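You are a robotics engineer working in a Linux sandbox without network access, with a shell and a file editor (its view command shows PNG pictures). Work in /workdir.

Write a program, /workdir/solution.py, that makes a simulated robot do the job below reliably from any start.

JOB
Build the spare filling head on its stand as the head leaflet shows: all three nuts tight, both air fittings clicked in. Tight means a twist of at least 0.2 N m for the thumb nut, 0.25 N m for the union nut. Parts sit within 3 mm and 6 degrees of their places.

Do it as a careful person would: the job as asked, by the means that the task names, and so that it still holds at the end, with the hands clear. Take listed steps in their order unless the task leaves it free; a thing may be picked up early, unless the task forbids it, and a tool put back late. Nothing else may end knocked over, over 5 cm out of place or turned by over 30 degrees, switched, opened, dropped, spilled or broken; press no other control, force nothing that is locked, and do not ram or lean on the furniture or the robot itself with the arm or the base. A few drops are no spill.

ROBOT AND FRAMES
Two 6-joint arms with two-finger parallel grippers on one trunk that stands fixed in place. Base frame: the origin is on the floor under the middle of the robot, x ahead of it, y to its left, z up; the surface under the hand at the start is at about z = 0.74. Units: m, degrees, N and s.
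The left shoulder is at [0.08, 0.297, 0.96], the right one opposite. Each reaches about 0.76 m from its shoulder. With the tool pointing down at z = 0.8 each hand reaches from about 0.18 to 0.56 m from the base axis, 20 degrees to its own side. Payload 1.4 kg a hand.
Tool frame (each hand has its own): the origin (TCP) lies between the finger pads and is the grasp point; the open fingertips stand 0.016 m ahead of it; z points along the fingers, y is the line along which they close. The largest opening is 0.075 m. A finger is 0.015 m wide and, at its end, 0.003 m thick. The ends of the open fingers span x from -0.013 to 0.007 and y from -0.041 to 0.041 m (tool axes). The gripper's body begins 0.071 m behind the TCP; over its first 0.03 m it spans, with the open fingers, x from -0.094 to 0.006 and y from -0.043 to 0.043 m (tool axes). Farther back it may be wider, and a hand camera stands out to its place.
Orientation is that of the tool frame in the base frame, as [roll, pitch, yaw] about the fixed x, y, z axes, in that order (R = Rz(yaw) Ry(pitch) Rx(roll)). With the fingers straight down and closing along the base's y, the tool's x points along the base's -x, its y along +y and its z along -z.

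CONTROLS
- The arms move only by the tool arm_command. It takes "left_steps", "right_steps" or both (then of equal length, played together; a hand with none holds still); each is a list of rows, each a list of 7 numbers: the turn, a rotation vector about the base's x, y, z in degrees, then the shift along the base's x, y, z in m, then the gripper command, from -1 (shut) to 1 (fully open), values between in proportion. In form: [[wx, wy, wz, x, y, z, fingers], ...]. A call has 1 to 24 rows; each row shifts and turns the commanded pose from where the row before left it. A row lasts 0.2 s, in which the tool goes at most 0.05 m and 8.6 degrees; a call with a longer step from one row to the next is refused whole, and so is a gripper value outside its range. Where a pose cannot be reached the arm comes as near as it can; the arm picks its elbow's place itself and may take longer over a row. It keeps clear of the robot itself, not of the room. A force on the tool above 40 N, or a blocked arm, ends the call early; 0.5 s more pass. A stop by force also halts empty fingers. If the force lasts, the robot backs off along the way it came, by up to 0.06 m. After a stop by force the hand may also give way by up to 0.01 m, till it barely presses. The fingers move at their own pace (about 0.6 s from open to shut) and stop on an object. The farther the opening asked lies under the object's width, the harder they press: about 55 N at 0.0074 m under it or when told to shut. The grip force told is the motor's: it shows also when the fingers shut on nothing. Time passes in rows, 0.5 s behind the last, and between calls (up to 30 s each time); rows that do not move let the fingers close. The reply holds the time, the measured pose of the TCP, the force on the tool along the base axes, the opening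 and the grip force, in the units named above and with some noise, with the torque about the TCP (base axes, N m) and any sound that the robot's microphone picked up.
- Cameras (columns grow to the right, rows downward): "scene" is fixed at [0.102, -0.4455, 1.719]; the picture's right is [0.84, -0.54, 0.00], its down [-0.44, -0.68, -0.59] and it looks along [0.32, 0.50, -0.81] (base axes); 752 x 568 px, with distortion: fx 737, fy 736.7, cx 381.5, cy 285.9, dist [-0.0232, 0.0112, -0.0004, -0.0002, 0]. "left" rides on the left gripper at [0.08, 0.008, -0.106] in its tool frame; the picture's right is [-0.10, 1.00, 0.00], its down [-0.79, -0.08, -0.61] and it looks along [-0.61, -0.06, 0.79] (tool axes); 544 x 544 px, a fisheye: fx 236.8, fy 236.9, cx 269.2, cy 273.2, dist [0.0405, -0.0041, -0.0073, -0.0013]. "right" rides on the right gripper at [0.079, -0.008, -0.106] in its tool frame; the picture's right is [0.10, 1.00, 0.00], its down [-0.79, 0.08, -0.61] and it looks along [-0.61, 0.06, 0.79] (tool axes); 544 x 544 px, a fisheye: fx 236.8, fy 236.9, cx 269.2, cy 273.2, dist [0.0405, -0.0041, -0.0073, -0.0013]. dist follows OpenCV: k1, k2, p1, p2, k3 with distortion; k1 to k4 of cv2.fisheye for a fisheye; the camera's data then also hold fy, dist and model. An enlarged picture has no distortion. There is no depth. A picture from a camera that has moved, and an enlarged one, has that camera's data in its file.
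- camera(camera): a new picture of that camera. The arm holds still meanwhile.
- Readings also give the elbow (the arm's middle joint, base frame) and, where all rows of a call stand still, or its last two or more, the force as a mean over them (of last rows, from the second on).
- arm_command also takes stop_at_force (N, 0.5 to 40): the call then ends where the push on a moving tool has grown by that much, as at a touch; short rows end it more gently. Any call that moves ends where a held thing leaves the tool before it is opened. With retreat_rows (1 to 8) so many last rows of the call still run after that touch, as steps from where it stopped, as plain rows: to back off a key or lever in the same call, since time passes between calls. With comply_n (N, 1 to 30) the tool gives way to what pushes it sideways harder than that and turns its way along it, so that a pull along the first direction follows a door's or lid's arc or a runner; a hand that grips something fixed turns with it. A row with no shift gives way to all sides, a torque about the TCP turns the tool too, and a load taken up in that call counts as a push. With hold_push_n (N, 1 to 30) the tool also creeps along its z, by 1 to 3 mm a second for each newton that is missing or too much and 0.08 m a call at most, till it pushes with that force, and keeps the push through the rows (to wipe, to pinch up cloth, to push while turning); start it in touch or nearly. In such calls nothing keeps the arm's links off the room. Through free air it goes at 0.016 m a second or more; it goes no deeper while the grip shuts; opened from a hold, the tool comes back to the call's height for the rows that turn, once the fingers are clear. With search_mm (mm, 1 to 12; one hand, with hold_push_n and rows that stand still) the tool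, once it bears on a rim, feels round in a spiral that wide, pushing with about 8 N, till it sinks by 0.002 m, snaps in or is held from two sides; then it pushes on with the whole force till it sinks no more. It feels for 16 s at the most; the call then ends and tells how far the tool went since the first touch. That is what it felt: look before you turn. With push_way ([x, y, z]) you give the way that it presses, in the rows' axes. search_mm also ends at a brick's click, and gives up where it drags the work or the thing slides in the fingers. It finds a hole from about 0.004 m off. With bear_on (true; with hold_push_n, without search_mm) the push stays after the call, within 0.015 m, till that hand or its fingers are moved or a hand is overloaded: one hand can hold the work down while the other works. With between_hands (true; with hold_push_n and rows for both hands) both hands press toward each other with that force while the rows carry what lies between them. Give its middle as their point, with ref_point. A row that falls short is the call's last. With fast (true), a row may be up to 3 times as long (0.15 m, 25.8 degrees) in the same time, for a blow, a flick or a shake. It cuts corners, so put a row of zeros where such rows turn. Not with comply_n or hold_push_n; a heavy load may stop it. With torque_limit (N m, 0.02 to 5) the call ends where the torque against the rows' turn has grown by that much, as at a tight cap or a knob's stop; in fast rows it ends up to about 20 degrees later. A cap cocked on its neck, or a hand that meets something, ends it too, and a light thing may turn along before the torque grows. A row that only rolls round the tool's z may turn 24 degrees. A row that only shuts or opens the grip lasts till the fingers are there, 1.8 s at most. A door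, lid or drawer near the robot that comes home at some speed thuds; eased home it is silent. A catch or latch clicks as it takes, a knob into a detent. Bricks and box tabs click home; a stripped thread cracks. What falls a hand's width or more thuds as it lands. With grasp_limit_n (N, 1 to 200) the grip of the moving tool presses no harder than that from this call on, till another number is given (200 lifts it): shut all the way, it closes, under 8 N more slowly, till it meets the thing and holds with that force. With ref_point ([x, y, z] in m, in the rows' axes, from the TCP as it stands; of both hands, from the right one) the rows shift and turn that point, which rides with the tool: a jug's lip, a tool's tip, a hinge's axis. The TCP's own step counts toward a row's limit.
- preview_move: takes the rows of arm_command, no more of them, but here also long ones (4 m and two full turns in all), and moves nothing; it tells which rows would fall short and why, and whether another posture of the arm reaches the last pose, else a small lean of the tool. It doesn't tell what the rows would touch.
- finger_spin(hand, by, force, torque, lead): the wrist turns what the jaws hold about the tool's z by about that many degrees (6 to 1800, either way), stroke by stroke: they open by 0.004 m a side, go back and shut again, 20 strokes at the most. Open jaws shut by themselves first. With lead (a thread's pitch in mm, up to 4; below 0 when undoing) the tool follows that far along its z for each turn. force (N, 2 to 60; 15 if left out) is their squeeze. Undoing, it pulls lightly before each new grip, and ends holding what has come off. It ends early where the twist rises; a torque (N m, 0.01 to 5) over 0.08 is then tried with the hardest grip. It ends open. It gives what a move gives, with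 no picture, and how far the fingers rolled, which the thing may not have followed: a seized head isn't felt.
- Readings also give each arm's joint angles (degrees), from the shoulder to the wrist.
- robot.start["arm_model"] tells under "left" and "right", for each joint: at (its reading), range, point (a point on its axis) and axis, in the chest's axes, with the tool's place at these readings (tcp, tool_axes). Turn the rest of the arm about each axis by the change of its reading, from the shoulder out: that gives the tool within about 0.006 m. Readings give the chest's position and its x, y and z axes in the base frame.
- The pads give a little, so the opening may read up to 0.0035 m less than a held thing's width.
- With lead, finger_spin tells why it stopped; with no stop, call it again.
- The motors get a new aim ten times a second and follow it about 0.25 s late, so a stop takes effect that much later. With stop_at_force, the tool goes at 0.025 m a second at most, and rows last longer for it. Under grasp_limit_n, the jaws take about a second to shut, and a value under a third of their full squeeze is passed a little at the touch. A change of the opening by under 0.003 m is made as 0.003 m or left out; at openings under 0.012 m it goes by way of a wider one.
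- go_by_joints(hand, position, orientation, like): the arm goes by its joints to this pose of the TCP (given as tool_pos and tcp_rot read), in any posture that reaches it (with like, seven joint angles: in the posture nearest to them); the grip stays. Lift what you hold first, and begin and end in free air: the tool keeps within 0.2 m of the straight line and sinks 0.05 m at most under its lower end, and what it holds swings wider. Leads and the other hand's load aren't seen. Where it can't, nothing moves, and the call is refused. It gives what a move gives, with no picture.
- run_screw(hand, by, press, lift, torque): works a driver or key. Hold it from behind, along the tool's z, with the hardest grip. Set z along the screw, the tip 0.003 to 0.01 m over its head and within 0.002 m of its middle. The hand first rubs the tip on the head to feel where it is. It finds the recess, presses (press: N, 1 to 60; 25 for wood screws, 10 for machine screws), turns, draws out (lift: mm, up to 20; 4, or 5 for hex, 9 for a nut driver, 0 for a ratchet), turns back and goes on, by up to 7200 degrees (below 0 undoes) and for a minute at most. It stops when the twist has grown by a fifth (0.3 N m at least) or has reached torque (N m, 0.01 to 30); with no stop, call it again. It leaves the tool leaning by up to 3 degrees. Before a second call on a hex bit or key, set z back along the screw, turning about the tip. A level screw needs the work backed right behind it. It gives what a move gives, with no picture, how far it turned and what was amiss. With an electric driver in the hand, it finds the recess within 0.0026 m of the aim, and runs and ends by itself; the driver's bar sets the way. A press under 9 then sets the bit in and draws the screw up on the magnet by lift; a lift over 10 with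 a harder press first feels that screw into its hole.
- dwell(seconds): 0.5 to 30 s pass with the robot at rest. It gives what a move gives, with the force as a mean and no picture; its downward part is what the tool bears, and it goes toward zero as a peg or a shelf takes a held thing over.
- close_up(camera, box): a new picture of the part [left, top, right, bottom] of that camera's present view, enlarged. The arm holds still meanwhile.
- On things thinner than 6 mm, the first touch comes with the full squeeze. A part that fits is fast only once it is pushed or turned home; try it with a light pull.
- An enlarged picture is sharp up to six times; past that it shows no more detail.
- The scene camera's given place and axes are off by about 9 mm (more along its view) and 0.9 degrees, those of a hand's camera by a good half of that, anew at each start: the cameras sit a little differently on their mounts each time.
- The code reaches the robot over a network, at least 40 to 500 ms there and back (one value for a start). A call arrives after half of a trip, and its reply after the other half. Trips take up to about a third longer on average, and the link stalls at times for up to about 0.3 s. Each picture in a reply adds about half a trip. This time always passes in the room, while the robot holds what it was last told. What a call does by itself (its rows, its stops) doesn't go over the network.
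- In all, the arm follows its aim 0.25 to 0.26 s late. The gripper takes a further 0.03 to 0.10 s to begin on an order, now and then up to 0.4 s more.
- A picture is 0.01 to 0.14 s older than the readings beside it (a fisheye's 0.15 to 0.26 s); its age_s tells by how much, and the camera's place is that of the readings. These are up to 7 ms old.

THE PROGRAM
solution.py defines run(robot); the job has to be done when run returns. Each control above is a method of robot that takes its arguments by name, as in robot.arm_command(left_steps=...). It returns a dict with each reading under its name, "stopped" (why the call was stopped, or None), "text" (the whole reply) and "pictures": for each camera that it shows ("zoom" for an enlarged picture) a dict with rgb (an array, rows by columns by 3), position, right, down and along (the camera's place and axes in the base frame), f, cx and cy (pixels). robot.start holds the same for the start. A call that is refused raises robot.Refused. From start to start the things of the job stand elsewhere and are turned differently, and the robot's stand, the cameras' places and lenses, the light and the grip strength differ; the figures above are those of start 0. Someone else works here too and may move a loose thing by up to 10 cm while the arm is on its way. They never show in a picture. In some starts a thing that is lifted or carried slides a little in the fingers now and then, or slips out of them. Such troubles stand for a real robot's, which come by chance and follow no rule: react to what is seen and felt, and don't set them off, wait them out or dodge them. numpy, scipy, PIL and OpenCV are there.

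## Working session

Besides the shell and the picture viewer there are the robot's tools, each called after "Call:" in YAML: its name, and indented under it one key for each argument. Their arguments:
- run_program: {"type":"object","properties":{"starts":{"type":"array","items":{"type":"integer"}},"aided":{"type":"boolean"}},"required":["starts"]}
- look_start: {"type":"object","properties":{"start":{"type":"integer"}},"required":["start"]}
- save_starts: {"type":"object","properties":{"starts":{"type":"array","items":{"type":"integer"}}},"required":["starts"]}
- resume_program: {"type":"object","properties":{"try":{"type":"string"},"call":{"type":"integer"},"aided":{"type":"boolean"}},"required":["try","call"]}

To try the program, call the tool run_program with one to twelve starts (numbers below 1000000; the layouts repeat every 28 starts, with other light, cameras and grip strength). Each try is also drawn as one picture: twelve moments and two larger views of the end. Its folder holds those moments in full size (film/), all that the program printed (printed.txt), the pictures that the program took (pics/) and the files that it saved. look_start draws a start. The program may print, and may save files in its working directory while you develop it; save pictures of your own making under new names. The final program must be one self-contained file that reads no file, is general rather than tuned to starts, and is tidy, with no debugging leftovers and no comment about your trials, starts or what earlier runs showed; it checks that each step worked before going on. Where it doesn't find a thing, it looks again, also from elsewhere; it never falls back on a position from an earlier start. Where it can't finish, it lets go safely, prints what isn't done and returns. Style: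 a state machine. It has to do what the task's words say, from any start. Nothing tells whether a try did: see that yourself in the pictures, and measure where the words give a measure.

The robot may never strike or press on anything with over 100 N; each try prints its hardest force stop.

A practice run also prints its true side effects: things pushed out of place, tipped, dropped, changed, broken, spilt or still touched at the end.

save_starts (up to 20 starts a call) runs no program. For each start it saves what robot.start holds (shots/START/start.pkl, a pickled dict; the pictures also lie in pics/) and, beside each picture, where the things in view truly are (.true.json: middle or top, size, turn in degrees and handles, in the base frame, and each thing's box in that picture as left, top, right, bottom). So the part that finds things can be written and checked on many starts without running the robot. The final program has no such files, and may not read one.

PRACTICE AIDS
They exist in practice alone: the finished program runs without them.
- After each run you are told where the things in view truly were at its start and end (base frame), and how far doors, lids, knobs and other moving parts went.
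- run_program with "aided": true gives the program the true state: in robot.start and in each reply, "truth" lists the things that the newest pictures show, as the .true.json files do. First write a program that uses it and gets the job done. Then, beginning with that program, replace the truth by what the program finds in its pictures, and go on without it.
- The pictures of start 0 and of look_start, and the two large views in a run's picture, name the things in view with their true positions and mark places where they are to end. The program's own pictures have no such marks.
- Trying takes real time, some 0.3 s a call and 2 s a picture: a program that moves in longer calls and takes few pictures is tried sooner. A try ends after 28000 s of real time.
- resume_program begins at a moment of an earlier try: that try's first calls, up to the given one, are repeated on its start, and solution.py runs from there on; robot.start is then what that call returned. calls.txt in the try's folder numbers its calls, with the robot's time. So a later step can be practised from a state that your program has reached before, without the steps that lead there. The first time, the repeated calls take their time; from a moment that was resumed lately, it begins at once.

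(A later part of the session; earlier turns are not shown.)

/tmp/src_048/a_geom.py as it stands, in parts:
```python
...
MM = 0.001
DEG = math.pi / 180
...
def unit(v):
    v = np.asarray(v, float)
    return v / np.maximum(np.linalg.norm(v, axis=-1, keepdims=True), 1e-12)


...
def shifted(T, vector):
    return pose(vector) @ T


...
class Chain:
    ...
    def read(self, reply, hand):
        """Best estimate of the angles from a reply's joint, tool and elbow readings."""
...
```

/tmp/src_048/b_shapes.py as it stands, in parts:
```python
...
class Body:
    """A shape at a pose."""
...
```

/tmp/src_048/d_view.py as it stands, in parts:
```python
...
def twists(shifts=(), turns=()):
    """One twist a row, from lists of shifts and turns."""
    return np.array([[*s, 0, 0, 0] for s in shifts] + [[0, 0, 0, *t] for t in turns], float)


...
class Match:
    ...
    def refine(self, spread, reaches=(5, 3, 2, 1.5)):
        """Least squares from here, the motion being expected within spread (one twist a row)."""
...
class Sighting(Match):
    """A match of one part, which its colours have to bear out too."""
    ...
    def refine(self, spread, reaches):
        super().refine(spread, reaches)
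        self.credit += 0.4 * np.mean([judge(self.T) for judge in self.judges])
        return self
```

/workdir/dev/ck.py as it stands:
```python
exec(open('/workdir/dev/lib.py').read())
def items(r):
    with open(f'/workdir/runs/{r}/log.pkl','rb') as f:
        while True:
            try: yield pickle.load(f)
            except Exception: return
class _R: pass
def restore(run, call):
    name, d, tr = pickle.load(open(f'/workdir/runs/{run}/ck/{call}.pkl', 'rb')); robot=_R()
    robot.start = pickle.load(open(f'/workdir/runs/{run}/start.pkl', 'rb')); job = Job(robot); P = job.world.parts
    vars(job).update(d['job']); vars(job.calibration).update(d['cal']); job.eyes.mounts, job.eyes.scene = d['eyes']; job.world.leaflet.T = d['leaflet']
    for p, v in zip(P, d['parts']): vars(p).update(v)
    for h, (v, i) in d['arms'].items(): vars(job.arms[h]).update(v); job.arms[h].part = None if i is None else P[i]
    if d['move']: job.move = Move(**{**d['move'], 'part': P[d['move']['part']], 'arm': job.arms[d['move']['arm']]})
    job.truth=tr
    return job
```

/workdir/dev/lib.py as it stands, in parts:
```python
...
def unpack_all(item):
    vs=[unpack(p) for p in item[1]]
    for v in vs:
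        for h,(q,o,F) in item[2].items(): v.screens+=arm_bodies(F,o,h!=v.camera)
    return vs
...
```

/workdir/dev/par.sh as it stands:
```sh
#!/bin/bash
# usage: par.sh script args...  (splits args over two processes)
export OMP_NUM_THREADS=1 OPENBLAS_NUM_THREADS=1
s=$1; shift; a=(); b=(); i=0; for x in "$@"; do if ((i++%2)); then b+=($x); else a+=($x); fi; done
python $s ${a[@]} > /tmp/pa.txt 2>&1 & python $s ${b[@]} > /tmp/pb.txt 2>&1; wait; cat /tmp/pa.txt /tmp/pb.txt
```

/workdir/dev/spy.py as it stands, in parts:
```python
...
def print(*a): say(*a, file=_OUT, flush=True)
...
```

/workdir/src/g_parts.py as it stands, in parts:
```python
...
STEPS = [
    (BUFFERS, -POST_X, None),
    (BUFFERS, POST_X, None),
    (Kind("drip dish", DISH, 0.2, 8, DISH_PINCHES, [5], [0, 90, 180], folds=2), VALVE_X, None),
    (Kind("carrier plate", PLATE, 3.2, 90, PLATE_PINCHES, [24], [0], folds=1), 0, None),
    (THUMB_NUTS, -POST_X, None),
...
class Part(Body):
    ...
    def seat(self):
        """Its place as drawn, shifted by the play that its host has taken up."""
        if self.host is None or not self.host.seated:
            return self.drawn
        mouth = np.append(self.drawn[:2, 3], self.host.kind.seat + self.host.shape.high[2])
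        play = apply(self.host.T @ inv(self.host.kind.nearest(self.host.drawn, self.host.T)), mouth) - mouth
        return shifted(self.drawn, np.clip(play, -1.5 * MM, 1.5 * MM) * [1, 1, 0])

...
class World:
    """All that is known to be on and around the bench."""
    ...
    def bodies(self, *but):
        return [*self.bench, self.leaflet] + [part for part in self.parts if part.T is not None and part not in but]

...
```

View /workdir/dev/o.png

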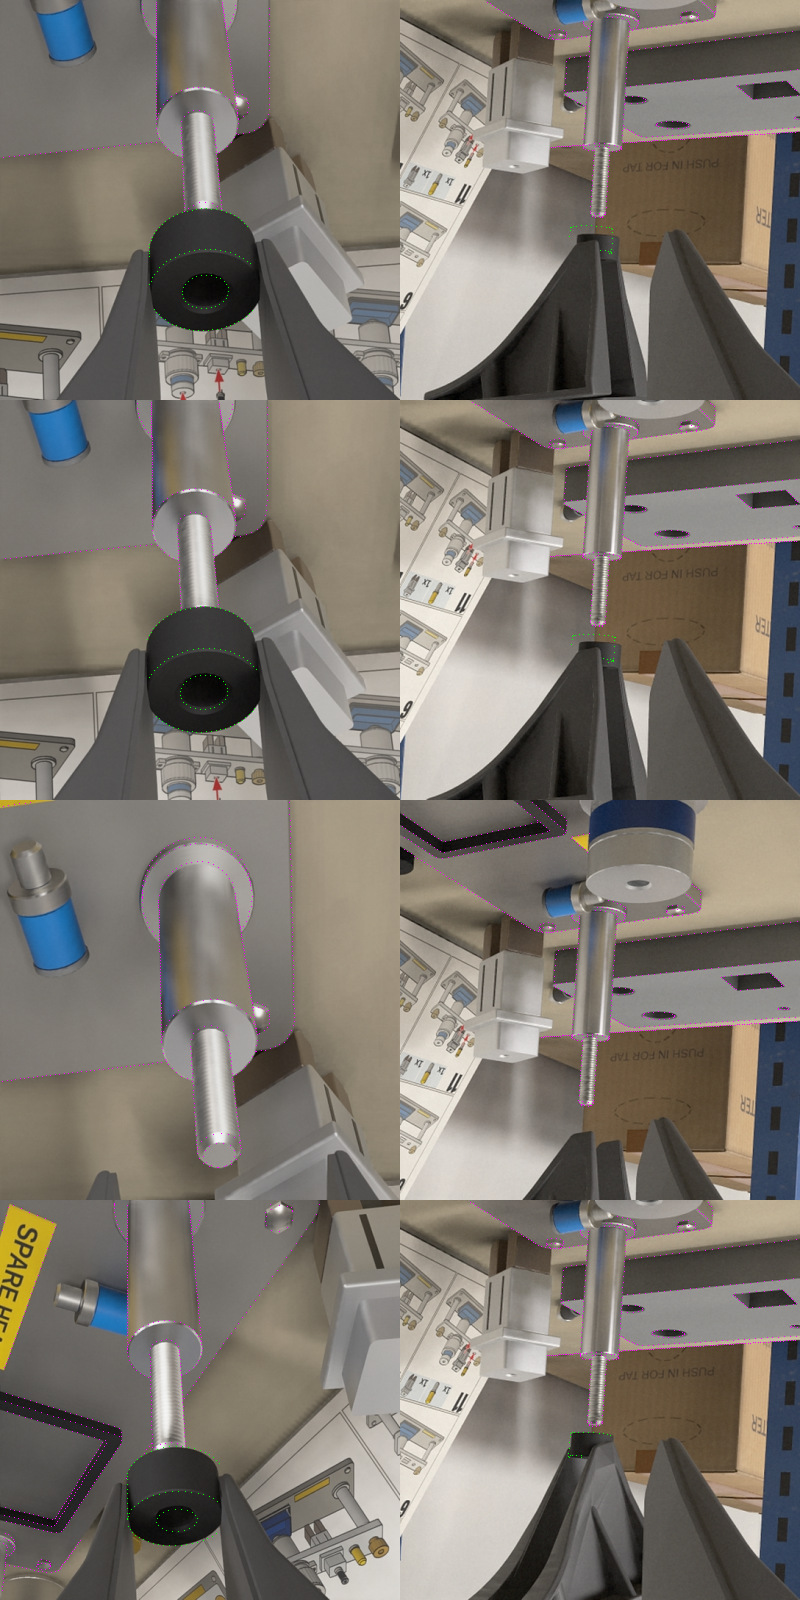

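```bash
cd /workdir; cat dev/spy_job.py | head -80; ls runs/049_start85/pics | sed -n '1,400p' | awk -F_ '$1>=112 && $1<=130' | tr '\n' ' '
```

```text
def _overlay(view, bodies, others, size=400):
    s = size / view.rgb.shape[0]; im = cv2.resize((255 * (view.rgb / 255) ** 0.8).astype(np.uint8), None, fx=s, fy=s, interpolation=cv2.INTER_AREA)
    for b, c in bodies:
        e = view.edges(b, others, 7)
        if len(e):
            p = np.rint((view.draw(b.T, e)[1] + 0.5) * s - 0.5).astype(int); im[p[:, 1].clip(0, im.shape[0] - 1), p[:, 0].clip(0, im.shape[1] - 1)] = c
    return im
_N = [0]; _CALLS = [0]; _TRUTH = {}
os.makedirs('ov', exist_ok=True)
def _save(job, views, part, tag):
    _N[0] += 1
    if views: cv2.imwrite('ov/%03d.jpg' % _N[0], np.hstack([_overlay(v, [(b, (255, 0, 255)) for b in job.world.fixed(part)] + [(part, (0, 255, 0))] * (part.T is not None), job.world.bodies()) for v in views])[..., ::-1], [cv2.IMWRITE_JPEG_QUALITY, 93, cv2.IMWRITE_JPEG_SAMPLING_FACTOR, cv2.IMWRITE_JPEG_SAMPLING_FACTOR_444])
    dump('views', [pack(v) for v in views], {h: (a.q, a.opening, a.frames()) for h, a in job.arms.items()}, tag, _N[0], job.world.parts.index(part), [(p.T, p.seated) for p in job.world.parts], job.world.leaflet.T)
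    return '#%d' % _N[0]
class _Robot:
    def __init__(s, r): s._r = r; s.start = r.start; s.Refused = r.Refused
    def __getattr__(s, n):
        if n.startswith('_'): raise AttributeError(n)
        def f(**k):
            _CALLS[0] += 1; r = getattr(s._r, n)(**k)
            if r.get('truth'): _TRUTH['now'] = r['truth']
            odd = {a: b for a, b in r.items() if not a.startswith(('left_', 'right_', 'chest', 'left joints', 'right joints')) and a not in ('t', 'text', 'pictures', 'truth') and not a.startswith(('stopped in', 'stops so')) and b}
            if odd: print('   !!', _CALLS[0], odd)
            if 't' in r: _TRUTH['t'] = r['t']
            return r
        return f
def _things():
    t = _TRUTH.get('now') or []
    return t['things'] if isinstance(t, dict) else t
def _true(job, part):
    if 'W' not in _TRUTH or part.T is None: return ''
    c = [(apply(_TRUTH['W'], t['centre']) - part.middle, t) for t in _things() if t['name'] == part.kind.name]
    if not c: return ''
    d, t = min(c, key=lambda x: norm(x[0])); return 'true-est %s tilt %s yaw %.0f foot %.0f' % ((d / MM).round(1), t['tilt'], t['yaw'], t['foot_top_z'][0] * 1000 - 740)
_LAST = {}
@spy(Match, 'fit')
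def _(orig, self, *a):
    _LAST['match'] = orig(self, *a); return _LAST['match']
@spy(Part, 'adopt')
def _(orig, self, seen):
    _LAST['seen'] = seen; return orig(self, seen)
def _sup(m): return 'sup %.2f %.2f/%d' % (m.support, m.credit, m.count)
@spy(Eyes, 'register')
def _(orig, self, views, *a):
    ok = orig(self, views, *a); m = _LAST['match']
    _LAST.setdefault('reg', []).append('%s%s %.2f/%d %.1fmm %.1f°' % (views[0].camera[0], '' if ok else '(NO)', m.support, m.count, norm(m.twist[:3]) / MM, norm(m.twist[3:]) / DEG)); return ok
@spy(Job, 'measure')
def _(orig, self, part, *a, **k):
    _LAST['reg'] = []
    try: return orig(self, part, *a, **k)
    finally:
        m = _LAST['seen']; d, w = gap(part.kind.nearest(part.seat, part.T), part.T)
        print('  measure', _save(self, m.views, part, 'measure'), '|'.join(_LAST['reg']), _sup(m), 'moved', m.twist[:3] / MM, m.twist[3:] / DEG, 'off', d / MM, w / DEG, _true(self, part))
@spy(Job, 'eye_on')
def _(orig, self, arm, part, *a):
    _LAST['seen'] = None; ok = orig(self, arm, part, *a); m = _LAST['seen']
    if m is None: print('  eye_on blind'); return ok
    print('  eye_on', _save(self, m.views, part, 'eye'), ok, _sup(m), m.twist[:3] / MM, m.twist[3:] / DEG, _true(self, part)); return ok
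@spy(Arm, 'press')
def _(orig, self, postures, point, *a, **k):
    orig(self, postures, point, *a, **k); p = self.part
    print('   press', np.array(a[:1]), np.array(a[1:2]) / DEG, 'F', self.reply[self.hand + '_wrist_force'], *(('off', (p.T[:3, 3] - p.seat[:3, 3]) / MM, gap(p.kind.nearest(p.seat, p.T), p.T)[1] / DEG, _true(None, p)) if p else (apply(self.T, point) / MM,)))
@spy(Arm, 'fingers')
def _(orig, self, *a):
    orig(self, *a); print('   fingers', np.array(a), '%.1f' % (self.opening / MM), self.reply[self.hand + '_grasp_force'])
@spy(Arm, 'stroke')
def _(orig, self, postures, *a, **k):
    r = np.nan
    try: r = orig(self, postures, *a, **k); return r
    finally: print('   stroke %s %.2f' % (self.hand[0], r), '%d/%d' % (abs(postures - self.q).sum(1).argmin(), len(postures) - 1), 'M', self.reply[self.hand + '_moment'][2], _true(_LAST['job'], _LAST['job'].part).split(']')[-1])
class _Pickler(pickle.Pickler):
    def persistent_id(self, o):
        if isinstance(o, _Robot): return 'robot'
        if isinstance(o, Kind): return 'k%d' % [s[0] for s in STEPS].index(o)
        if isinstance(o, Shape): return 's' + next(n for n, v in globals().items() if v is o)
        if isinstance(o, View): return 'none'
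def _wrap_state(name):
    @spy(Job, name)
112_right.json 112_right.png 113_zoom.json 113_zoom.png 114_zoom.json 114_zoom.png 115_zoom.json 115_zoom.png 116_zoom.json 116_zoom.png 
```

```bash
cd /workdir; cat src/d_view.py | sed -n 95,323p
```

```text
        line = pixels[:, None] + offsets * normals[:, None]
        aside = 1.3 * normals[:, None, ::-1] * [1, -1]
        left, right = sample(self.tone, line + aside), sample(self.tone, line - aside)
        mean = (left + right + sample(self.tone, line)) / 3
        across = np.linalg.norm(mean[:, 2:] - mean[:, :-2], axis=-1) / 2
        return np.maximum(across - np.linalg.norm(left - right, axis=-1)[:, 1:-1] / 4, 0)

    def nearest_edges(self, pixels, normals, reach):
        """Offset along each normal to the likeliest edge, and a weight from 0 to 1."""
        span = math.ceil(reach) + 1
        strength = self.contrast(pixels, normals, span)
        before, here, after = strength[:, :-2], strength[:, 1:-1], strength[:, 2:]
        offsets = np.arange(1 - span, span) + 0.5 * (after - before) / np.maximum(2 * here - before - after, 1e-6)
        merit = here / (here + 0.05) * np.exp(-np.minimum(offsets / reach, 9) ** 2)
        merit *= (here >= before) & (here > after) & (here > 0.012)
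        best = np.arange(len(pixels)), merit.argmax(1)
        found = (merit[best] > 0) & self.lens.covers(pixels)
        return offsets[best] * found, here[best] ** 2 / (here[best] ** 2 + 0.03 ** 2) * found


def edge_field(tone, shrink=1):
    """Edge direction at each pixel of a shrunk picture, as a doubled angle."""
    tone = cv2.resize(tone, None, fx=1 / shrink, fy=1 / shrink, interpolation=cv2.INTER_AREA)
    gx, gy = (cv2.Scharr(tone, cv2.CV_32F, *order, scale=1 / 32) for order in ((1, 0), (0, 1)))
    xx, yy, xy = (cv2.transform(a * b, np.ones((1, 3))) for a, b in ((gx, gx), (gy, gy), (gx, gy)))
    energy = xx + yy
    scale = 0.7 * energy + 0.3 * cv2.dilate(energy, np.ones((3, 3))) + 0.03 ** 2
    return np.dstack([(xx - yy) / scale, 2 * xy / scale])


def sample(image, pixels):
    """Interpolated values at an array of rows of pixels."""
    return cv2.remap(image, pixels.astype(np.float32), None, cv2.INTER_LINEAR, borderMode=cv2.BORDER_REPLICATE)


def doubled(normals):
    x, y = normals[..., 0], normals[..., 1]
    return np.stack([x * x - y * y, 2 * x * y], -1)


def pixel_rates(view, points, about):
    """Change of the points' pixels with a twist (a shift, and a turn about a point)."""
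    here = view.pixels(points)
    rate = np.stack([view.pixels(points + 1e-5 * axis) - here for axis in np.eye(3)], 2) / 1e-5
    return np.concatenate([rate, np.cross((points - about)[:, None], rate)], 2)


def motion(twist, about):
    return shifted(turned(np.eye(4), twist[3:], about), twist[:3])


def twists(shifts=(), turns=()):
    """One twist a row, from lists of shifts and turns."""
    return np.array([[*s, 0, 0, 0] for s in shifts] + [[0, 0, 0, *t] for t in turns], float)


class Palette:
    """How likely each colour is on each paint. Colours are lightness, redness and blueness against the table's."""
    MEANS_AND_SPREADS = {
        NOTHING: (-0.4, 0, 0.05, 0.6, 0.1, 0.2), BEIGE: (-0.05, 0, 0, 0.2, 0.016, 0.02),
        GREY: (-0.27, -0.04, 0.12, 0.2, 0.018, 0.025), SLATE: (-0.1, -0.07, 0.17, 0.25, 0.016, 0.02),
        STEEL: (-0.22, -0.03, 0.09, 0.3, 0.024, 0.055), LIGHT: (0.03, -0.052, 0.145, 0.3, 0.02, 0.045),
        WHITE: (0.28, -0.054, 0.146, 0.26, 0.018, 0.03), BLACK: (-0.95, -0.047, 0.14, 0.26, 0.022, 0.04),
        NAVY: (-0.62, -0.19, 0.385, 0.2, 0.045, 0.03), BLUE: (-0.32, -0.26, 0.355, 0.23, 0.05, 0.03),
        RED: (-0.45, 0.39, -0.17, 0.22, 0.05, 0.035), OCHRE: (-0.57, 0.09, -0.39, 0.24, 0.018, 0.04),
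        YELLOW: (-0.22, 0.04, -0.44, 0.23, 0.018, 0.035), BROWN: (-0.63, 0.056, -0.06, 0.23, 0.026, 0.04),
        DARK: (-0.85, -0.04, 0.12, 0.35, 0.025, 0.05), PRINT: (0.1, -0.04, 0.116, 0.35, 0.022, 0.04)}
    SHADE = (-0.6, -0.01, 0.04, 0.25, 0.02, 0.03)
    OPPONENTS = np.float32([[1 / 3, 1 / 3, 1 / 3], [1, -1, 0], [-0.5, -0.5, 1]])
    LOW, STEP, BINS = np.float32([-1.7, -0.5, -0.5]), np.float32([0.15, 0.0125, 0.0125]), (19, 81, 81)

    def __init__(self):
        colours = self.LOW + self.STEP * np.indices(self.BINS).reshape(3, -1).T

        def density(row):
            return (1 + (((colours - row[:3]) / row[3:]) ** 2).sum(1) / 5) ** -4 / np.prod(row[3:])

        self.likelihood = np.float32([density(row) for _, row in sorted(self.MEANS_AND_SPREADS.items())])
        self.likelihood[BEIGE] += 0.3 * density(self.SHADE)

    def codes(self, tone):
        colour = cv2.transform(tone, self.OPPONENTS)
        colour[..., 1:] /= np.sqrt(1 + (colour[..., 1:2] ** 2 + colour[..., 2:] ** 2) / 0.5 ** 2)
        bins = np.rint((colour - self.LOW) / self.STEP).astype(np.int16)
        return np.ravel_multi_index(np.moveaxis(bins, -1, 0), self.BINS, mode="clip").astype(np.int32)

    def evidence(self, codes, paints, known):
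        """From -1 to 1: do these paints explain some colours better than the known ones? Steel mirrors the table."""
        painted, plain = self.likelihood[paints, codes], self.likelihood[known, codes] + 8
        evidence = (painted - plain) / (painted + plain)
        evidence = np.where(paints == STEEL, np.minimum(0.35 + evidence / 2, painted / 100), evidence)
        return np.where(known == NOTHING, np.minimum(evidence, 0.2), evidence)

    def judge(self, view, body, others):
        """A function that tells, from -1 to 1, how well the colours in a view bear out a pose of a body."""
        others = [other for other in [*others, *view.screens] if other is not body]
        inside = RANDOM.uniform(body.shape.low, body.shape.high, (260, 3))
        pixels = RANDOM.uniform(0.1, 0.9, (300, 2)) * view.lens.size
        paints = cast(others, view.eye, view.rays(pixels))[1]
        expected = np.array([self.MEANS_AND_SPREADS[paint][:3] for paint in paints]) @ np.linalg.inv(self.OPPONENTS).T
        table = np.float32(np.median(sample(view.tone, pixels[None])[0] - expected, 0))

        def agreement(T):
            points = apply(T, inside)
            rays, pixels = unit(points - view.eye), view.pixels(points)
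            near, paints, _ = cast([Body(body.shape, T)], view.eye, rays)
            far, known, _ = cast(others, view.eye, rays)
            seen = (near < far) & view.lens.covers(pixels)
            codes = self.codes(sample(view.tone, pixels[None]) - table)[0]
            return self.evidence(codes, paints, known)[seen].sum() / (seen.sum() + 10)

        return agreement


PALETTE = Palette()


class Match:
    """Finds the rigid motion M of some bodies that lays their edges on those in some views."""

    def __init__(self, views, bodies, others=(), about=None, spacing=5):
        self.views, self.bodies, self.others, self.spacing = views, bodies, others, spacing
        self.about = bodies[0].middle if about is None else about
        self.twist, self.information = np.zeros(6), np.zeros((6, 6))
        self.score = self.support = self.credit = 0.0
        self.collect()

    @property
    def M(self):
        return motion(self.twist, self.about)

    def collect(self):
        now = [Body(body.shape, self.M @ body.T) for body in self.bodies]
        around = now + [body for body in self.others if body not in self.bodies]
        self.samples = []
        for view in self.views:
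            rows = [(view.edges(body, around, self.spacing), was.T) for body, was in zip(now, self.bodies)]
            rows = np.vstack([np.hstack([apply(T, s[:, :3]), s[:, 3:] @ T[:3, :3].T]) for s, T in rows])
            if len(rows) >= 8:
                self.samples.append((view, rows))
        self.count = sum(len(rows) for _, rows in self.samples)

    def search(self, ranges, grain=3.0):
        """Tries a grid of motions within the ranges (one twist a row) and takes the best."""
        if not self.samples:
            return self
        drawn = [(view, *view.draw(self.M, rows[::len(rows) // 400 + 1])) for view, rows in self.samples]
        rates = [pixel_rates(view, points, self.about + self.twist[:3]) @ ranges.T for view, points, _, _ in drawn]
        spans = np.array([np.sqrt((rate ** 2).sum(1).mean(0)) for rate in rates])
        counts = np.maximum(spans.max(0) / grain, 0.5)
        counts = np.ceil(counts * min(1, (4000 / np.prod(2 * counts + 1)) ** (1 / len(counts)))).astype(int)
        grid = np.stack(np.meshgrid(*[np.linspace(-1, 1, 2 * n + 1) for n in counts]), -1).reshape(-1, len(counts))
        total = -0.03 * (grid ** 2).mean(1)
        for (view, _, pixels, normals), rate, span in zip(drawn, rates, spans):
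            shrink = max(1, round((span / counts).max() / 1.7))
            field = cv2.GaussianBlur(edge_field(view.tone, shrink), (0, 0), 0.7)
            tried = pixels + (grid @ rate.reshape(-1, len(counts)).T).reshape(len(grid), -1, 2)
            found = sample(field, (tried + 0.5) / shrink - 0.5).reshape(len(grid), -1)
            total = total + found @ doubled(normals).ravel() / sum(len(row[2]) for row in drawn)
        self.twist = self.twist + grid[total.argmax()] @ ranges
        self.score = total.max()
        self.collect()
        return self

    def refine(self, spread, reaches=(5, 3, 2, 1.5)):
        """Least squares from here, the motion being expected within spread (one twist a row)."""
        for reach in reaches if self.samples else ():
            rates, misses, weights = [], [], []
            for view, rows in self.samples:
                points, pixels, normals = view.draw(self.M, rows)
                noise = math.hypot(1, 0.25 * MM / view.pixel_size(points.mean(0)))
                miss, weight = view.nearest_edges(pixels, normals, reach * math.sqrt(noise))
                rate = pixel_rates(view, points, self.about + self.twist[:3])
                rates.append(np.einsum("ni,nij->nj", normals, rate) / noise)
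                misses.append(miss / noise)
                weights.append(weight)
            rates, misses, weights = np.vstack(rates), np.concatenate(misses), np.concatenate(weights)
            wanted, A = misses + rates @ self.twist, rates @ spread.T
            for scale in (reach / 2, reach / 3, reach / 4):
                trust = weights / (1 + ((wanted - rates @ self.twist) / scale) ** 2)
                normal = (A.T * trust) @ A + np.eye(len(spread))
                self.twist = np.linalg.solve(normal, (A.T * trust) @ wanted) @ spread
            self.information = (rates.T * trust) @ rates
            self.support = self.credit = float(np.mean(weights * (abs(wanted - rates @ self.twist) < 0.7)))
        return self

    def fit(self, spread, hops=4):
        """Searches the ways within spread that show most in the views, refines, and hops to better fits nearby."""
        if not self.samples:
            return self
        drawn = [(view, *view.draw(self.M, rows)) for view, rows in self.samples]
        A = np.vstack([np.einsum("ni,nij->nj", normals, pixel_rates(view, points, self.about))
                       for view, points, _, normals in drawn]) @ spread.T
        _, sizes, ways = (part[:6] for part in np.linalg.svd(A / math.sqrt(len(A)), full_matrices=False))
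        plain = copy.copy(self).refine(2 * spread, (8, 5, 3, 2, 1.5))
        if sizes[0] > 1.5:
            self.search(3 * ways[:3] @ spread, grain=2.0)
        if sizes[0] > 5:
            self.search((ways * np.minimum(3, max(4, sizes[0] / 2) / sizes)[:, None])[:4] @ spread, grain=1.5)

        def merit(match):
            return match.credit - 0.001 * norm(match.twist @ np.linalg.pinv(spread)) ** 2

        best, idle = max(plain, self.refine(2 * spread, (5, 4, 3, 2, 1.5)), key=merit), 0
        while idle < hops * (1 if best.support > 0.48 else 3) and best.support < 0.62:
            other = copy.copy(best)
            stride = np.minimum(1.5, RANDOM.uniform(1.5, 5) / sizes)
            other.twist = best.twist * (idle % 3 != 1) + RANDOM.normal(size=len(sizes)) * stride @ ways @ spread
            other.refine(2 * spread, (12, 8, 5, 3, 2, 1.5))
            idle = 0 if merit(other) > merit(best) + 0.01 else idle + 1
            best = max(best, other, key=merit)
        return best


class Sighting(Match):
    """A match of one part, which its colours have to bear out too."""

    def __init__(self, views, part, others):
        super().__init__(views, [part], others)
        self.first, self.judges = part.T, [PALETTE.judge(view, part, others) for view, _ in self.samples]

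    @property
    def T(self):
        return self.M @ self.first

    def refine(self, spread, reaches):
        super().refine(spread, reaches)
        self.credit += 0.4 * np.mean([judge(self.T) for judge in self.judges])
        return self
```

```bash
cd /workdir; cat > /tmp/st.py <<'E'
import re,glob,collections,numpy as np
exec(open('/workdir/dev/lib.py').read())
kinds={k.name:k for k,_,_ in STEPS}
rows=collections.defaultdict(list)
for f in sorted(glob.glob('/workdir/runs/04[4-9]_start*/dev.txt')):
    L=open(f).read().split('\n'); name=None; last=None; st=None
    for i,l in enumerate(L):
        m=re.match(r'REACH call (\d+) t \S+ cpu \d+ (.*?) (left|right) ',l)
        if m: name=m[2]
        m=re.match(r'([A-Z_]+) call (\d+)',l)
        if m:
            if st=='INSERT' and m[1] in('RELEASE','CLICK') and last is not None:
                k=kinds[name]; h=last[2]-(k.drop+k.thread)/MM
                nxt=[x for x in L[i:i+9] if x.startswith('CHECK:')]
                rows[name].append((h,f.split('/')[-2],m[2],nxt[:1]))
            st=m[1]; last=None
        m=re.match(r'   press .* off \[(.*?)\]',l)
        if m: last=np.array(m[1].split(),float)
for n,r in rows.items():
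    h=np.array([x[0] for x in r]); print(n,len(h),np.percentile(h,[0,10,50,90,100]).round(1))
    for x in r:
        if x[0]>3.0: print('     ',x)
E
python /tmp/st.py
```

```text
buffer 96 [-2.8 -1.9 -1.   0.6 17.1]
      (np.float64(17.14), '049_start85', '124', ['CHECK: the buffer is not seen in its place'])
drip dish 46 [-2.6 -1.6 -0.6  0.6  0.8]
carrier plate 46 [-2.3 -1.8  0.2  0.5  0.6]
thumb nut 91 [-2.3 -1.5 -0.8  0.2  0.9]
valve body 45 [-2.8 -1.9 -1.3 -0.1  0.4]
nozzle liner 45 [-5.2 -4.6 -3.6 -2.9 -0.7]
valve stem 45 [-2.4 -1.7 -0.2  0.1  0.3]
valve gasket 45 [-3.2 -2.3 -0.8  0.1  0.7]
valve spring 51 [-7.5 -5.8 -4.4 -2.7  6.1]
      (np.float64(6.07), '049_start89', '959', ['CHECK: the valve spring is 2.5 mm and 1 degrees off'])
air cylinder 45 [-3.4 -1.5 -0.6  0.3  1. ]
union nut 45 [-2.9 -2.   0.1  0.7  1. ]
photo eye 45 [-2.8 -1.5  0.1  0.5  0.8]
cap gripper 43 [-2.2 -1.4 -0.1  0.7  1. ]
black air fitting 43 [-5.1 -3.5 -0.5  0.5  0.8]
blue air fitting 44 [-6.1 -2.6 -0.5  0.9  3.7]
      (np.float64(3.69), '045_start73', '1243', [])
      (np.float64(3.16), '048_start78', '1417', [])
```

```bash
cd /workdir; cat dev/cases.py; cat src/h_sight.py; sed -n 1,95p src/d_view.py
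```

```text
exec(open('/workdir/dev/lib.py').read())
import re
def cases(runs, tags=('measure','check')):
    for r in runs:
        errs={}
        for l in open(f'/workdir/runs/{r}/dev.txt'):
            m=re.search(r'#(\d+).*true-est \[([^\]]*)\] tilt (\d+)',l)
            if m: errs[int(m[1])]=(np.array(m[2].split(),float)*MM,int(m[3]))
        with open(f'/workdir/runs/{r}/log.pkl','rb') as f:
            while True:
                try: it=pickle.load(f)
                except Exception: break
                if it[0]=='views' and it[3] in tags and it[4] in errs and it[1]:
                    w=World()
                    for p,(T,s) in zip(w.parts,it[6]): p.T,p.seated=T,s
                    if len(it)>7: w.leaflet.T=it[7]
                    yield r,it[4],it[3],unpack_all(it),w,w.parts[it[5]],errs[it[4]]


# --------------------------------------------------------------------------
# Taking pictures whose viewpoints are known
# --------------------------------------------------------------------------

class Eyes:
    """The three cameras."""
    MOST_ZOOM = 6
    SCENE_SPREAD = np.diag([5 * MM, 5 * MM, 8 * MM] + [0.9 * DEG] * 3)

    def __init__(self, robot, arms, calibration, world):
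        self.robot, self.arms, self.calibration, self.world = robot, arms, calibration, world
        self.first = robot.start["pictures"]
        self.mounts = {hand: inv(arm.chain.tool(arm.q)) @ View(self.first[hand]).told for hand, arm in arms.items()}
        self.scene = calibration.base @ View(self.first["scene"]).told

    def view(self, camera, picture=None, postures=None):
        """A view from this camera with the arms where they are, or in other postures."""
        view = View(picture or self.first[camera])
        frames = {hand: arm.frames((postures or {}).get(hand)) for hand, arm in self.arms.items()}
        view.camera = camera
        view.T = self.scene if camera == "scene" else frames[camera][-1] @ self.mounts[camera]
        for hand, arm in self.arms.items():
            view.screens += arm_bodies(frames[hand], arm.opening, hand != camera)
        return view

    def take(self, camera):
        return self.view(camera, self.robot.camera(camera=camera)["pictures"][camera])

    def enlarge(self, camera, middle, zoom):
        size = self.view(camera).lens.size
        span = np.rint(size / np.clip(zoom, 1.5, self.MOST_ZOOM))
        middle = np.clip(middle, span / 2, size - span / 2)
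        while camera in HANDS and norm(abs(middle - size / 2) + span / 2) > 0.6 * size[0]:
            middle += 0.03 * (size / 2 - middle)
        corner = np.clip(np.rint(middle - span / 2), 0, size - span)
        reply = self.robot.close_up(camera=camera, box=[int(edge) for edge in (*corner, *corner + span)])
        return self.view(camera, reply["pictures"]["zoom"])

    def zoom(self, camera, points):
        """An enlarged picture that just holds these points."""
        whole = self.view(camera)
        pixels = np.clip(whole.pixels(points), 0, whole.lens.size)
        low, high = pixels.min(0), pixels.max(0)
        return self.enlarge(camera, (low + high) / 2, (whole.lens.size / (high - low + 1)).min())

    def visible(self, view, points, bodies=()):
        return view.lens.covers(view.pixels(points)) & in_sight(points, view.eye, [*view.screens, *bodies])

    def tiles(self, camera, points, zoom, most):
        """Enlarged pictures that together show these points."""
        whole = self.view(camera)
        pixels = whole.pixels(points[self.visible(whole, points, [self.world.leaflet])])
        pixels = pixels[whole.lens.covers(pixels, 22 * whole.lens.fisheye)]
        half, enough, views = whole.lens.size / zoom / 2, len(pixels) / 50, []
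        while len(pixels) > enough and len(views) < most:
            inside = (abs(pixels[:, None] - pixels) < half - 3).all(-1)
            chosen = inside[inside.sum(1).argmax()]
            views.append(self.enlarge(camera, (pixels[chosen].min(0) + pixels[chosen].max(0)) / 2, zoom))
            pixels = pixels[~chosen]
        return views

    def register(self, views, but=None):
        """Corrects the pose of views from one place by the fixed things in them; tells if it could."""
        camera = views[0].camera
        arm = self.arms.get(camera)
        if arm is None:
            about, spread = np.zeros(3), self.SCENE_SPREAD / (10 if but else 2)
        else:
            about, spread = arm.T[:3, 3], root(self.calibration.doubt(camera, arm.q)) * (1 if but else 2)
        match = Match(views, self.world.fixed(but), self.world.bodies(), about).fit(spread, 2 if but else 8)
        if match.support < 0.3 or match.count < 60:
            return False
        for view in views:
            view.T = inv(match.M) @ view.T
        if arm is not None and match.support > 0.38:
            self.calibration.learn(camera, arm.q, inv(match.M) @ arm.T, match.information / 2)
        return True

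    def find_bench(self):
        """Finds the bench and the leaflet in the scene camera's picture."""
        view = self.take("scene")
        match = Match([view], self.world.bench, spacing=3).search(twists([EX * 0.25, EY * 0.12]), 2)
        view.T, base = inv(match.M) @ view.T, inv(match.M) @ self.calibration.base
        match = Match([view], self.world.bench, spacing=3).fit(1.5 * self.SCENE_SPREAD, 25)
        if match.support < 0.3:
            raise Trouble("the stand is not in sight")
        self.scene = view.T = inv(match.M) @ view.T
        self.calibration.begin(base)
        tries = [Match([view], [Body(LEAFLET_EDGES, hinge(2, turn * DEG, EY * 0.15))], about=EY * 0.15)
                 .search(twists([EX * 0.16, EY * 0.09]), 2) for turn in range(-20, 21, 2)]
        best = max(tries, key=lambda match: match.score).refine(twists([EX * 0.1, EY * 0.1], [EZ * 3 * DEG]))
        self.world.leaflet.T = best.M @ best.bodies[0].T

    def find_mount(self, hand):
        """Finds how a hand's camera sits, by the fingers in its pictures."""
        arm = self.arms[hand]
        views = [self.take(hand), self.zoom(hand, apply(arm.T, np.array(box((-20, 10), (-28, 28), (-10, 20))) * MM))]
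        fingers = [Body(shape, pose(EY * side * arm.opening / 2)) for side, shape in FINGER_EDGES.items()]
        for view in views:
            view.T, view.screens = self.mounts[hand], []
        rough = Match(views[:1], fingers, about=views[0].eye, spacing=2).search(twists(np.eye(3) * 14 * MM), 1.5)
        rough.refine(np.diag([5 * MM] * 3 + [0.5 * DEG] * 3))
        fine = Match(views, fingers, about=views[0].eye, spacing=3)
        fine.twist = rough.twist
        fine.refine(np.diag([5 * MM] * 3 + [0.5 * DEG] * 3), (4, 3, 2, 1.5))
        if fine.support > 0.5:
            self.mounts[hand] = inv(fine.M) @ self.mounts[hand]
        return fine.support > 0.5


# --------------------------------------------------------------------------
# Pictures, and the fitting of edges to them
# --------------------------------------------------------------------------

class Lens:
    """Maps between camera axes (right, down, along) and pixels."""

    def __init__(self, picture):
        self.focus = np.array([picture["f"], picture.get("fy", picture["f"])])
        self.centre = np.array([picture["cx"], picture["cy"]])
        self.size = np.array(picture["rgb"].shape[1::-1])
        self.fisheye = picture.get("model") == "fisheye"
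        self.dist = np.array(picture.get("dist", np.zeros(5)))

    def bend(self, flat):
        square = (flat ** 2).sum(-1, keepdims=True) + 1e-18
        k = self.dist
        if self.fisheye:
            angle = np.arctan(np.sqrt(square))
            return flat * angle * np.polyval([*k[::-1], 1], angle ** 2) / np.sqrt(square)
        skew = 2 * flat * (flat @ k[[3, 2]])[..., None] + square * k[[3, 2]]
        return flat * np.polyval([k[4], k[1], k[0], 1], square) + skew

    def pixels(self, points):
        return self.bend(points[..., :2] / np.maximum(points[..., 2:], 1e-4)) * self.focus + self.centre

    def rays(self, pixels):
        bent = (np.asarray(pixels, float) - self.centre) / self.focus
        if self.fisheye:
            angles = np.linspace(0, 1.3, 200)
            radius = np.linalg.norm(bent, axis=-1, keepdims=True) + 1e-12
            radii = angles * np.polyval([*self.dist[::-1], 1], angles ** 2)
            flat = bent / radius * np.tan(np.interp(radius, radii, angles))
        else:
            flat = bent
            for _ in range(4 if self.dist.any() else 0):
                flat = flat + bent - self.bend(flat)
        return unit(np.concatenate([flat, np.ones_like(flat[..., :1])], -1))

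    def covers(self, pixels, margin=2):
        inside = ((pixels >= margin) & (pixels <= self.size - 1 - margin)).all(-1)
        if self.fisheye:
            inside &= np.linalg.norm(pixels - self.size / 2, axis=-1) < self.size[0] / 2 - margin - 6
        return inside


class View:
    """A picture with the best estimate T of its camera's pose."""
    TONE = np.log(np.arange(256, dtype=np.float32) + 25)

    def __init__(self, picture):
        self.rgb, self.lens = picture["rgb"], Lens(picture)
        axes = np.array([picture["right"], picture["down"], picture["along"]]).T
        self.told = pose(picture["position"], Rotation.from_matrix(axes).as_matrix())
        self.T = self.told
        self.screens = []

    @property
    def eye(self):
        return self.T[:3, 3]

    def pixels(self, points):
        return self.lens.pixels((points - self.eye) @ self.T[:3, :3])

    def rays(self, pixels):
        return self.lens.rays(pixels) @ self.T[:3, :3].T

    def pixel_size(self, point):
        return norm(point - self.eye) / self.lens.focus[0]

    def tone(self):
        return cv2.GaussianBlur(self.TONE[self.rgb], (0, 0), 0.7)

    def edges(self, body, others=(), spacing=4):
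        """The visible edge samples of a body, in its own axes."""
        step = 2 ** (round(2 * math.log2(spacing * self.pixel_size(body.middle))) / 2)
        samples = body.shape.edges(apply(inv(body.T), self.eye), step)
        samples = samples[self.lens.covers(self.pixels(apply(body.T, samples[:, :3])))]
        screens = [body] + [b for b in [*others, *self.screens] if b is not body]
        return samples[in_sight(apply(body.T, samples[:, :3]), self.eye, screens)]

    def draw(self, T, samples):
        """Points, pixels and pixel normals of edge samples of a body at pose T."""
        points = apply(T, samples[:, :3])
        pixels = self.pixels(points)
        along = unit(self.pixels(points + 1e-5 * samples[:, 3:] @ T[:3, :3].T) - pixels)
        return points, pixels, along[:, ::-1] * [1, -1]

    def contrast(self, pixels, normals, reach):
        """Strength of the edges met along each normal, at offsets of -reach to reach pixels."""
        offsets = np.arange(-reach - 1, reach + 2)[None, :, None]
        line = pixels[:, None] + offsets * normals[:, None]
```

```bash
cd /workdir; cat > /tmp/m1.py <<'E'
exec(open('/workdir/dev/ck.py').read())
def meas(run, want=None, tags=('measure',)):
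    for it in items(run):
        if it[0]=='views' and it[3] in tags and it[1] and (want is None or it[4] in want):
            w=World()
            for p,(T,s) in zip(w.parts,it[6]): p.T,p.seated=T,s
            w.leaflet.T=it[7]
            yield it[4],unpack_all(it),w,w.parts[it[5]]
if __name__=='__main__':
  for n,views,w,part in meas('049_start85',{3,4,11}):
    T0=part.T; ray=unit(part.middle-views[0].eye); others=[b for b in w.bodies() if b is not part]
    print('#',n,ray.round(2),(T0[:3,3]-part.seat[:3,3])/MM)
    for d in np.arange(-12,8,2):
        out=[]
        s=Sighting(views,Body(part.shape,shifted(T0,ray*d*MM)),others).refine(np.diag([1*MM]*3+[2*DEG]*3),(4,3,2,1.5))
        for v in views:
            one=Sighting([v],Body(part.shape,s.T),others).refine(np.diag([.01*MM]*3+[.01*DEG]*3),(1.5,))
            out.append('%s %.2f %.2f/%d'%(v.camera,one.support,one.credit,one.count))
        print(d,'%.2f %.2f'%(s.support,s.credit),((s.T[:3,3]-T0[:3,3])/MM).round(1),out)
E
python /tmp/m1.py
```

```text
# 3 [ 0.01  0.69 -0.72] [ 0.76  2.79 42.63]
-12 0.29 0.45 [-0.2 -8.7  9.5] ['left 0.33 0.64/161', 'right 0.11 0.13/37']
-10 0.49 0.71 [-0.2 -3.8  5.2] ['left 0.56 0.89/152', 'right 0.31 0.43/33']
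-8 0.55 0.76 [-0.  -3.5  4.7] ['left 0.56 0.91/150', 'right 0.35 0.47/37']
-6 0.43 0.65 [-0.1 -4.3  3.8] ['left 0.39 0.74/154', 'right 0.60 0.69/40']
-4 0.42 0.63 [-0.1 -4.2  3.8] ['left 0.38 0.72/154', 'right 0.58 0.66/40']
-2 0.60 0.79 [-0.  -0.3  0.3] ['left 0.74 1.10/154', 'right 0.01 -0.02/36']
0 0.62 0.79 [-0.  0. -0.] ['left 0.75 1.11/155', 'right 0.02 0.00/36']
2 0.62 0.80 [ 0.   0.4 -0.4] ['left 0.76 1.11/156', 'right 0.03 0.02/35']
4 0.61 0.79 [ 0.1  0.7 -0.8] ['left 0.75 1.11/156', 'right 0.05 0.06/36']
6 0.53 0.70 [ 0.1  1.7 -2.3] ['left 0.70 1.06/157', 'right 0.02 0.01/38']
# 4 [ 0.01  0.69 -0.73] [ 0.47  1.46 42.28]
-12 0.25 0.44 [-0.2 -8.8  9.6] ['left 0.29 0.59/166', 'right 0.08 0.09/37']
-10 0.42 0.64 [-0.  -4.3  5.9] ['left 0.54 0.88/150', 'right 0.11 0.16/31']
-8 0.47 0.70 [-0.1 -3.1  4.2] ['left 0.49 0.84/151', 'right 0.32 0.43/37']
-6 0.46 0.69 [-0.2 -3.9  3.6] ['left 0.41 0.75/149', 'right 0.75 0.84/39']
-4 0.48 0.70 [-0.1 -3.9  3.5] ['left 0.42 0.76/149', 'right 0.74 0.85/39']
-2 0.59 0.77 [ 0.  -0.3  0.3] ['left 0.72 1.08/154', 'right 0.02 0.00/37']
0 0.59 0.75 [ 0. -0.  0.] ['left 0.73 1.07/153', 'right 0.03 0.02/37']
2 0.59 0.77 [ 0.   0.3 -0.3] ['left 0.73 1.09/153', 'right 0.00 -0.05/36']
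4 0.60 0.76 [ 0.   0.7 -0.8] ['left 0.75 1.11/153', 'right 0.01 -0.03/37']
6 0.57 0.72 [-0.   2.1 -2.9] ['left 0.71 1.08/156', 'right 0.02 -0.02/41']
# 11 [ 0.71  0.4  -0.58] [ 0.23  1.28 41.4 ]
-12 0.33 0.38 [-8.3 -5.   6. ] ['left 0.36 0.67/201', 'right 0.04 -0.18/12']
-10 0.39 0.54 [-7.  -3.3  4.9] ['left 0.40 0.73/201', 'right 0.02 -0.01/16']
-8 0.37 0.52 [-5.8 -2.7  4. ] ['left 0.38 0.71/196', 'right 0.03 0.05/22']
-6 0.36 0.57 [-3.3 -1.4  2.3] ['left 0.41 0.74/186', 'right 0.11 0.17/24']
-4 0.52 0.74 [-0.6 -0.4  0.4] ['left 0.55 0.91/125', 'right 0.42 0.50/29']
-2 0.53 0.75 [-0.3 -0.3  0.2] ['left 0.57 0.93/118', 'right 0.36 0.43/30']
0 0.56 0.77 [ 0.  -0.1 -0. ] ['left 0.59 0.94/120', 'right 0.47 0.56/33']
2 0.54 0.76 [ 0.7  0.1 -0.4] ['left 0.59 0.94/116', 'right 0.32 0.40/35']
4 0.57 0.77 [ 2.8  1.  -2. ] ['left 0.73 1.09/114', 'right 0.04 0.05/42']
6 0.53 0.74 [ 4.   1.5 -2.9] ['left 0.71 1.08/113', 'right 0.04 0.06/46']
```

```bash
cd /workdir; cat > /tmp/m2.py <<'E'
exec(open('/tmp/m1.py').read().split("if __name__")[0])
import re
for run in sys.argv[1:]:
  txt=open(f'/workdir/runs/{run}/dev.txt').read(); hand={}; h=None
  for l in txt.split('\n'):
    m=re.match(r'REACH call (\d+) t \S+ cpu \d+ (.*?) (left|right) .*tilt (\d+)',l)
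    if m: h=(m[3],m[2],m[4]); first=True
    m=re.match(r'  measure #(\d+)',l)
    if m and h[1]=='buffer' and first: hand[int(m[1])]=h; first=False
  left=set(hand)
  for n,views,w,part in meas(run,set(hand)):
    own=[v for v in views if v.camera==hand[n][0]]; rest=[v for v in views if v.camera!=hand[n][0]]
    T0=part.T; others=[b for b in w.bodies() if b is not part]; out=[]
    if own:
      ray=unit(part.middle-own[0].eye)
      for vs in ([own[0]],*[[v] for v in rest]):
        best=[]
        for d in np.arange(-8,8.1,2):
            sp=np.vstack([twists([ray*2*MM]),np.diag([0.3*MM]*3+[0.7*DEG]*3)])
            s=Sighting(vs,Body(part.shape,shifted(T0,ray*d*MM)),others)
            if s.samples: s.refine(sp,(4,3,2,1.5)); best.append((s.credit,s.support,s.count,(s.T[:3,3]-T0[:3,3])@ray/MM))
        if best: b=max(best); out.append('%s %.2f %.2f/%d at %.1f'%(vs[0].camera[0],*b))
    print(run,n,hand[n],out,flush=True)
    left.discard(n)
    if not left: break
E
dev/par.sh /tmp/m2.py $(cd runs; ls -d 049_start* 048_start* 047_start*)
```

```text
047_start68 3 ('left', 'buffer', '20') ['l 1.05 0.70/156 at 5.3', 'r 0.78 0.66/39 at 0.1', 's 1.16 0.85/36 at 0.0']
047_start68 8 ('left', 'buffer', '20') ['l 1.11 0.76/127 at 3.9', 'r 0.91 0.67/31 at 0.1', 's 0.92 0.63/62 at -0.2']
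047_start70 3 ('right', 'buffer', '35') ['r 1.05 0.74/128 at 2.6', 'l 1.13 0.97/36 at -0.1', 's 0.95 0.61/47 at 0.3']
047_start70 14 ('right', 'buffer', '20') ['r 0.95 0.61/121 at 3.4', 'l 0.88 0.71/25 at 0.1', 's 1.00 0.70/54 at -0.6']
047_start72 3 ('left', 'buffer', '20') ['l 0.99 0.64/126 at 5.6', 'r 0.88 0.74/45 at -0.2', 's 1.16 0.87/37 at 0.0']
047_start72 14 ('right', 'buffer', '50') ['r 1.12 0.76/116 at 4.0', 'l 1.27 1.00/17 at 0.0', 's 1.09 0.82/25 at -0.0']
047_start75 3 ('left', 'buffer', '20') ['l 1.00 0.64/124 at 4.1', 'r 0.80 0.63/54 at 0.2']
047_start75 9 ('left', 'buffer', '40') ['l 1.02 0.75/129 at 5.6', 'r 0.93 0.72/66 at 0.0', 's 1.01 0.93/15 at -0.0']
048_start76 3 ('left', 'buffer', '30') ['l 1.02 0.72/123 at 4.5', 'r 0.97 0.94/19 at -0.2', 's 1.19 0.95/28 at 1.0']
048_start76 9 ('left', 'buffer', '35') ['l 1.04 0.68/126 at 4.9', 'r 0.97 0.69/46 at -0.0', 's 1.00 0.70/44 at -0.8']
048_start78 3 ('left', 'buffer', '20') ['l 0.94 0.59/178 at 3.5', 'r 0.65 0.56/70 at 0.1', 's 1.22 0.93/45 at -0.3']
048_start78 8 ('right', 'buffer', '45') ['r 1.18 0.82/121 at 2.6', 'l 1.10 0.82/33 at -0.1', 's 1.10 0.88/25 at 0.9']
048_start80 3 ('left', 'buffer', '35') ['l 1.01 0.67/131 at 2.5', 'r 0.98 0.78/51 at 0.2', 's 1.18 0.92/25 at -0.1']
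048_start80 12 ('right', 'buffer', '20') ['r 1.02 0.67/111 at 4.1', 'l 0.84 0.74/53 at 0.0', 's 1.04 0.74/43 at -0.5']
048_start82 3 ('left', 'buffer', '30') ['l 1.03 0.67/159 at 4.1', 'r 0.65 0.55/54 at -0.3', 's 1.22 0.90/32 at -0.0']
048_start82 7 ('left', 'buffer', '30') ['l 1.03 0.68/130 at 2.7', 'r 0.88 0.62/60 at 0.3', 's 0.88 0.56/68 at -1.0']
049_start104 3 ('left', 'buffer', '30') ['l 1.05 0.69/175 at 4.9', 'r 0.75 0.64/48 at -0.1', 's 0.89 0.59/32 at -0.0']
049_start104 8 ('left', 'buffer', '40') ['l 1.18 0.82/129 at 5.5', 'r 1.30 1.00/35 at 0.0', 's 1.20 0.87/24 at -0.6']
049_start84 3 ('left', 'buffer', '10') ['l 1.04 0.68/109 at 4.8', 'r 0.65 0.69/47 at -0.2', 's 0.91 0.75/40 at 1.1']
049_start84 8 ('left', 'buffer', '30') ['l 1.02 0.66/182 at 3.6', 'r 0.92 0.77/67 at 0.1', 's 1.03 0.74/48 at -0.4']
049_start86 3 ('left', 'buffer', '30') ['l 0.96 0.61/155 at 3.1', 'r 0.74 0.65/34 at 0.0', 's 1.15 0.86/37 at 0.1']
049_start86 8 ('left', 'buffer', '40') ['l 1.14 0.77/116 at 4.7', 'r 1.05 0.72/37 at 0.0', 's 0.88 0.56/66 at -1.5']
049_start89 3 ('left', 'buffer', '30') ['l 0.95 0.60/166 at -0.3', 'r 0.91 0.81/29 at 0.1']
049_start89 10 ('left', 'buffer', '30') ['l 0.92 0.57/111 at 4.0', 'r 1.04 0.77/47 at 0.0']
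047_start69 3 ('left', 'buffer', '20') ['l 1.12 0.76/179 at 4.8', 'r 0.68 0.61/38 at -0.1']
047_start69 8 ('left', 'buffer', '30') ['l 1.04 0.68/128 at 4.8', 'r 0.93 0.71/47 at -0.0']
047_start71 3 ('left', 'buffer', '20') ['l 1.03 0.67/179 at 5.0', 'r 0.70 0.63/59 at -0.3', 's 0.97 0.65/43 at 1.0']
047_start71 9 ('right', 'buffer', '30') ['r 0.96 0.60/109 at 5.0', 'l 0.91 0.85/40 at 0.2']
047_start74 3 ('left', 'buffer', '20') ['l 1.03 0.70/124 at 4.4', 'r 0.76 0.67/41 at -0.2', 's 0.86 0.55/47 at 4.8']
047_start74 12 ('left', 'buffer', '20') ['l 1.05 0.71/118 at 5.5', 'r 0.89 0.73/57 at 0.1', 's 1.11 0.81/12 at -0.3']
047_start92 3 ('left', 'buffer', '20') ['l 1.03 0.69/125 at 3.2', 'r 0.60 0.52/49 at -0.4', 's 1.24 1.00/18 at 0.2']
047_start92 10 ('left', 'buffer', '30') ['l 0.98 0.63/130 at 4.7', 'r 1.13 0.91/49 at 0.0', 's 0.84 0.50/65 at -0.6']
048_start77 3 ('right', 'buffer', '45') ['r 0.80 0.67/128 at -1.3', 'l 0.57 0.39/55 at -2.9']
048_start77 10 ('left', 'buffer', '45') ['l 1.09 0.76/121 at -0.0', 'r 0.67 0.36/50 at -6.2']
048_start79 3 ('left', 'buffer', '20') ['l 1.11 0.75/124 at 5.3', 'r 0.62 0.49/43 at 0.2', 's 0.99 0.68/56 at 0.8']
048_start79 9 ('left', 'buffer', '40') ['l 1.15 0.78/129 at 3.7', 'r 1.25 0.96/34 at -0.1']
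048_start81 3 ('left', 'buffer', '20') ['l 1.04 0.72/123 at 4.2', 'r 0.77 0.70/37 at -0.4']
048_start81 9 ('left', 'buffer', '20') ['l 1.00 0.68/122 at 4.0', 'r 0.94 0.77/49 at 0.2']
048_start83 3 ('left', 'buffer', '20') ['l 1.11 0.77/123 at 3.6', 'r 0.88 0.80/48 at -0.9', 's 0.52 0.23/28 at 0.3']
048_start83 10 ('left', 'buffer', '30') ['l 0.97 0.65/124 at 3.4', 'r 1.02 0.86/61 at 0.1', 's 0.52 0.23/37 at -1.3']
049_start110 3 ('left', 'buffer', '30') ['l 1.05 0.68/178 at 3.5', 'r 0.69 0.63/53 at -1.1']
049_start110 9 ('left', 'buffer', '30') ['l 1.04 0.67/130 at 3.7', 'r 0.81 0.54/42 at 0.7', 's 0.87 0.73/31 at -1.0']
049_start85 3 ('left', 'buffer', '10') ['l 1.13 0.77/167 at 0.3', 'r 0.78 0.70/38 at -5.8']
049_start85 8 ('left', 'buffer', '20') ['l 1.07 0.71/116 at 4.6', 'r 0.84 0.76/32 at -0.0']
049_start88 3 ('left', 'buffer', '20') ['l 0.96 0.66/151 at 3.8', 'r 0.51 0.44/40 at 0.1', 's 0.97 0.73/31 at -0.2']
049_start88 9 ('left', 'buffer', '20') ['l 1.05 0.73/113 at 3.6', 'r 0.70 0.62/29 at 0.4', 's 1.00 0.69/28 at -0.5']
049_start90 3 ('left', 'buffer', '35') ['l 0.96 0.62/126 at 1.6', 'r 0.69 0.66/48 at -0.1']
049_start90 9 ('right', 'buffer', '20') ['r 1.07 0.72/126 at 3.0', 'l 0.66 0.62/41 at -0.2', 's 0.92 0.89/10 at -0.5']
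```

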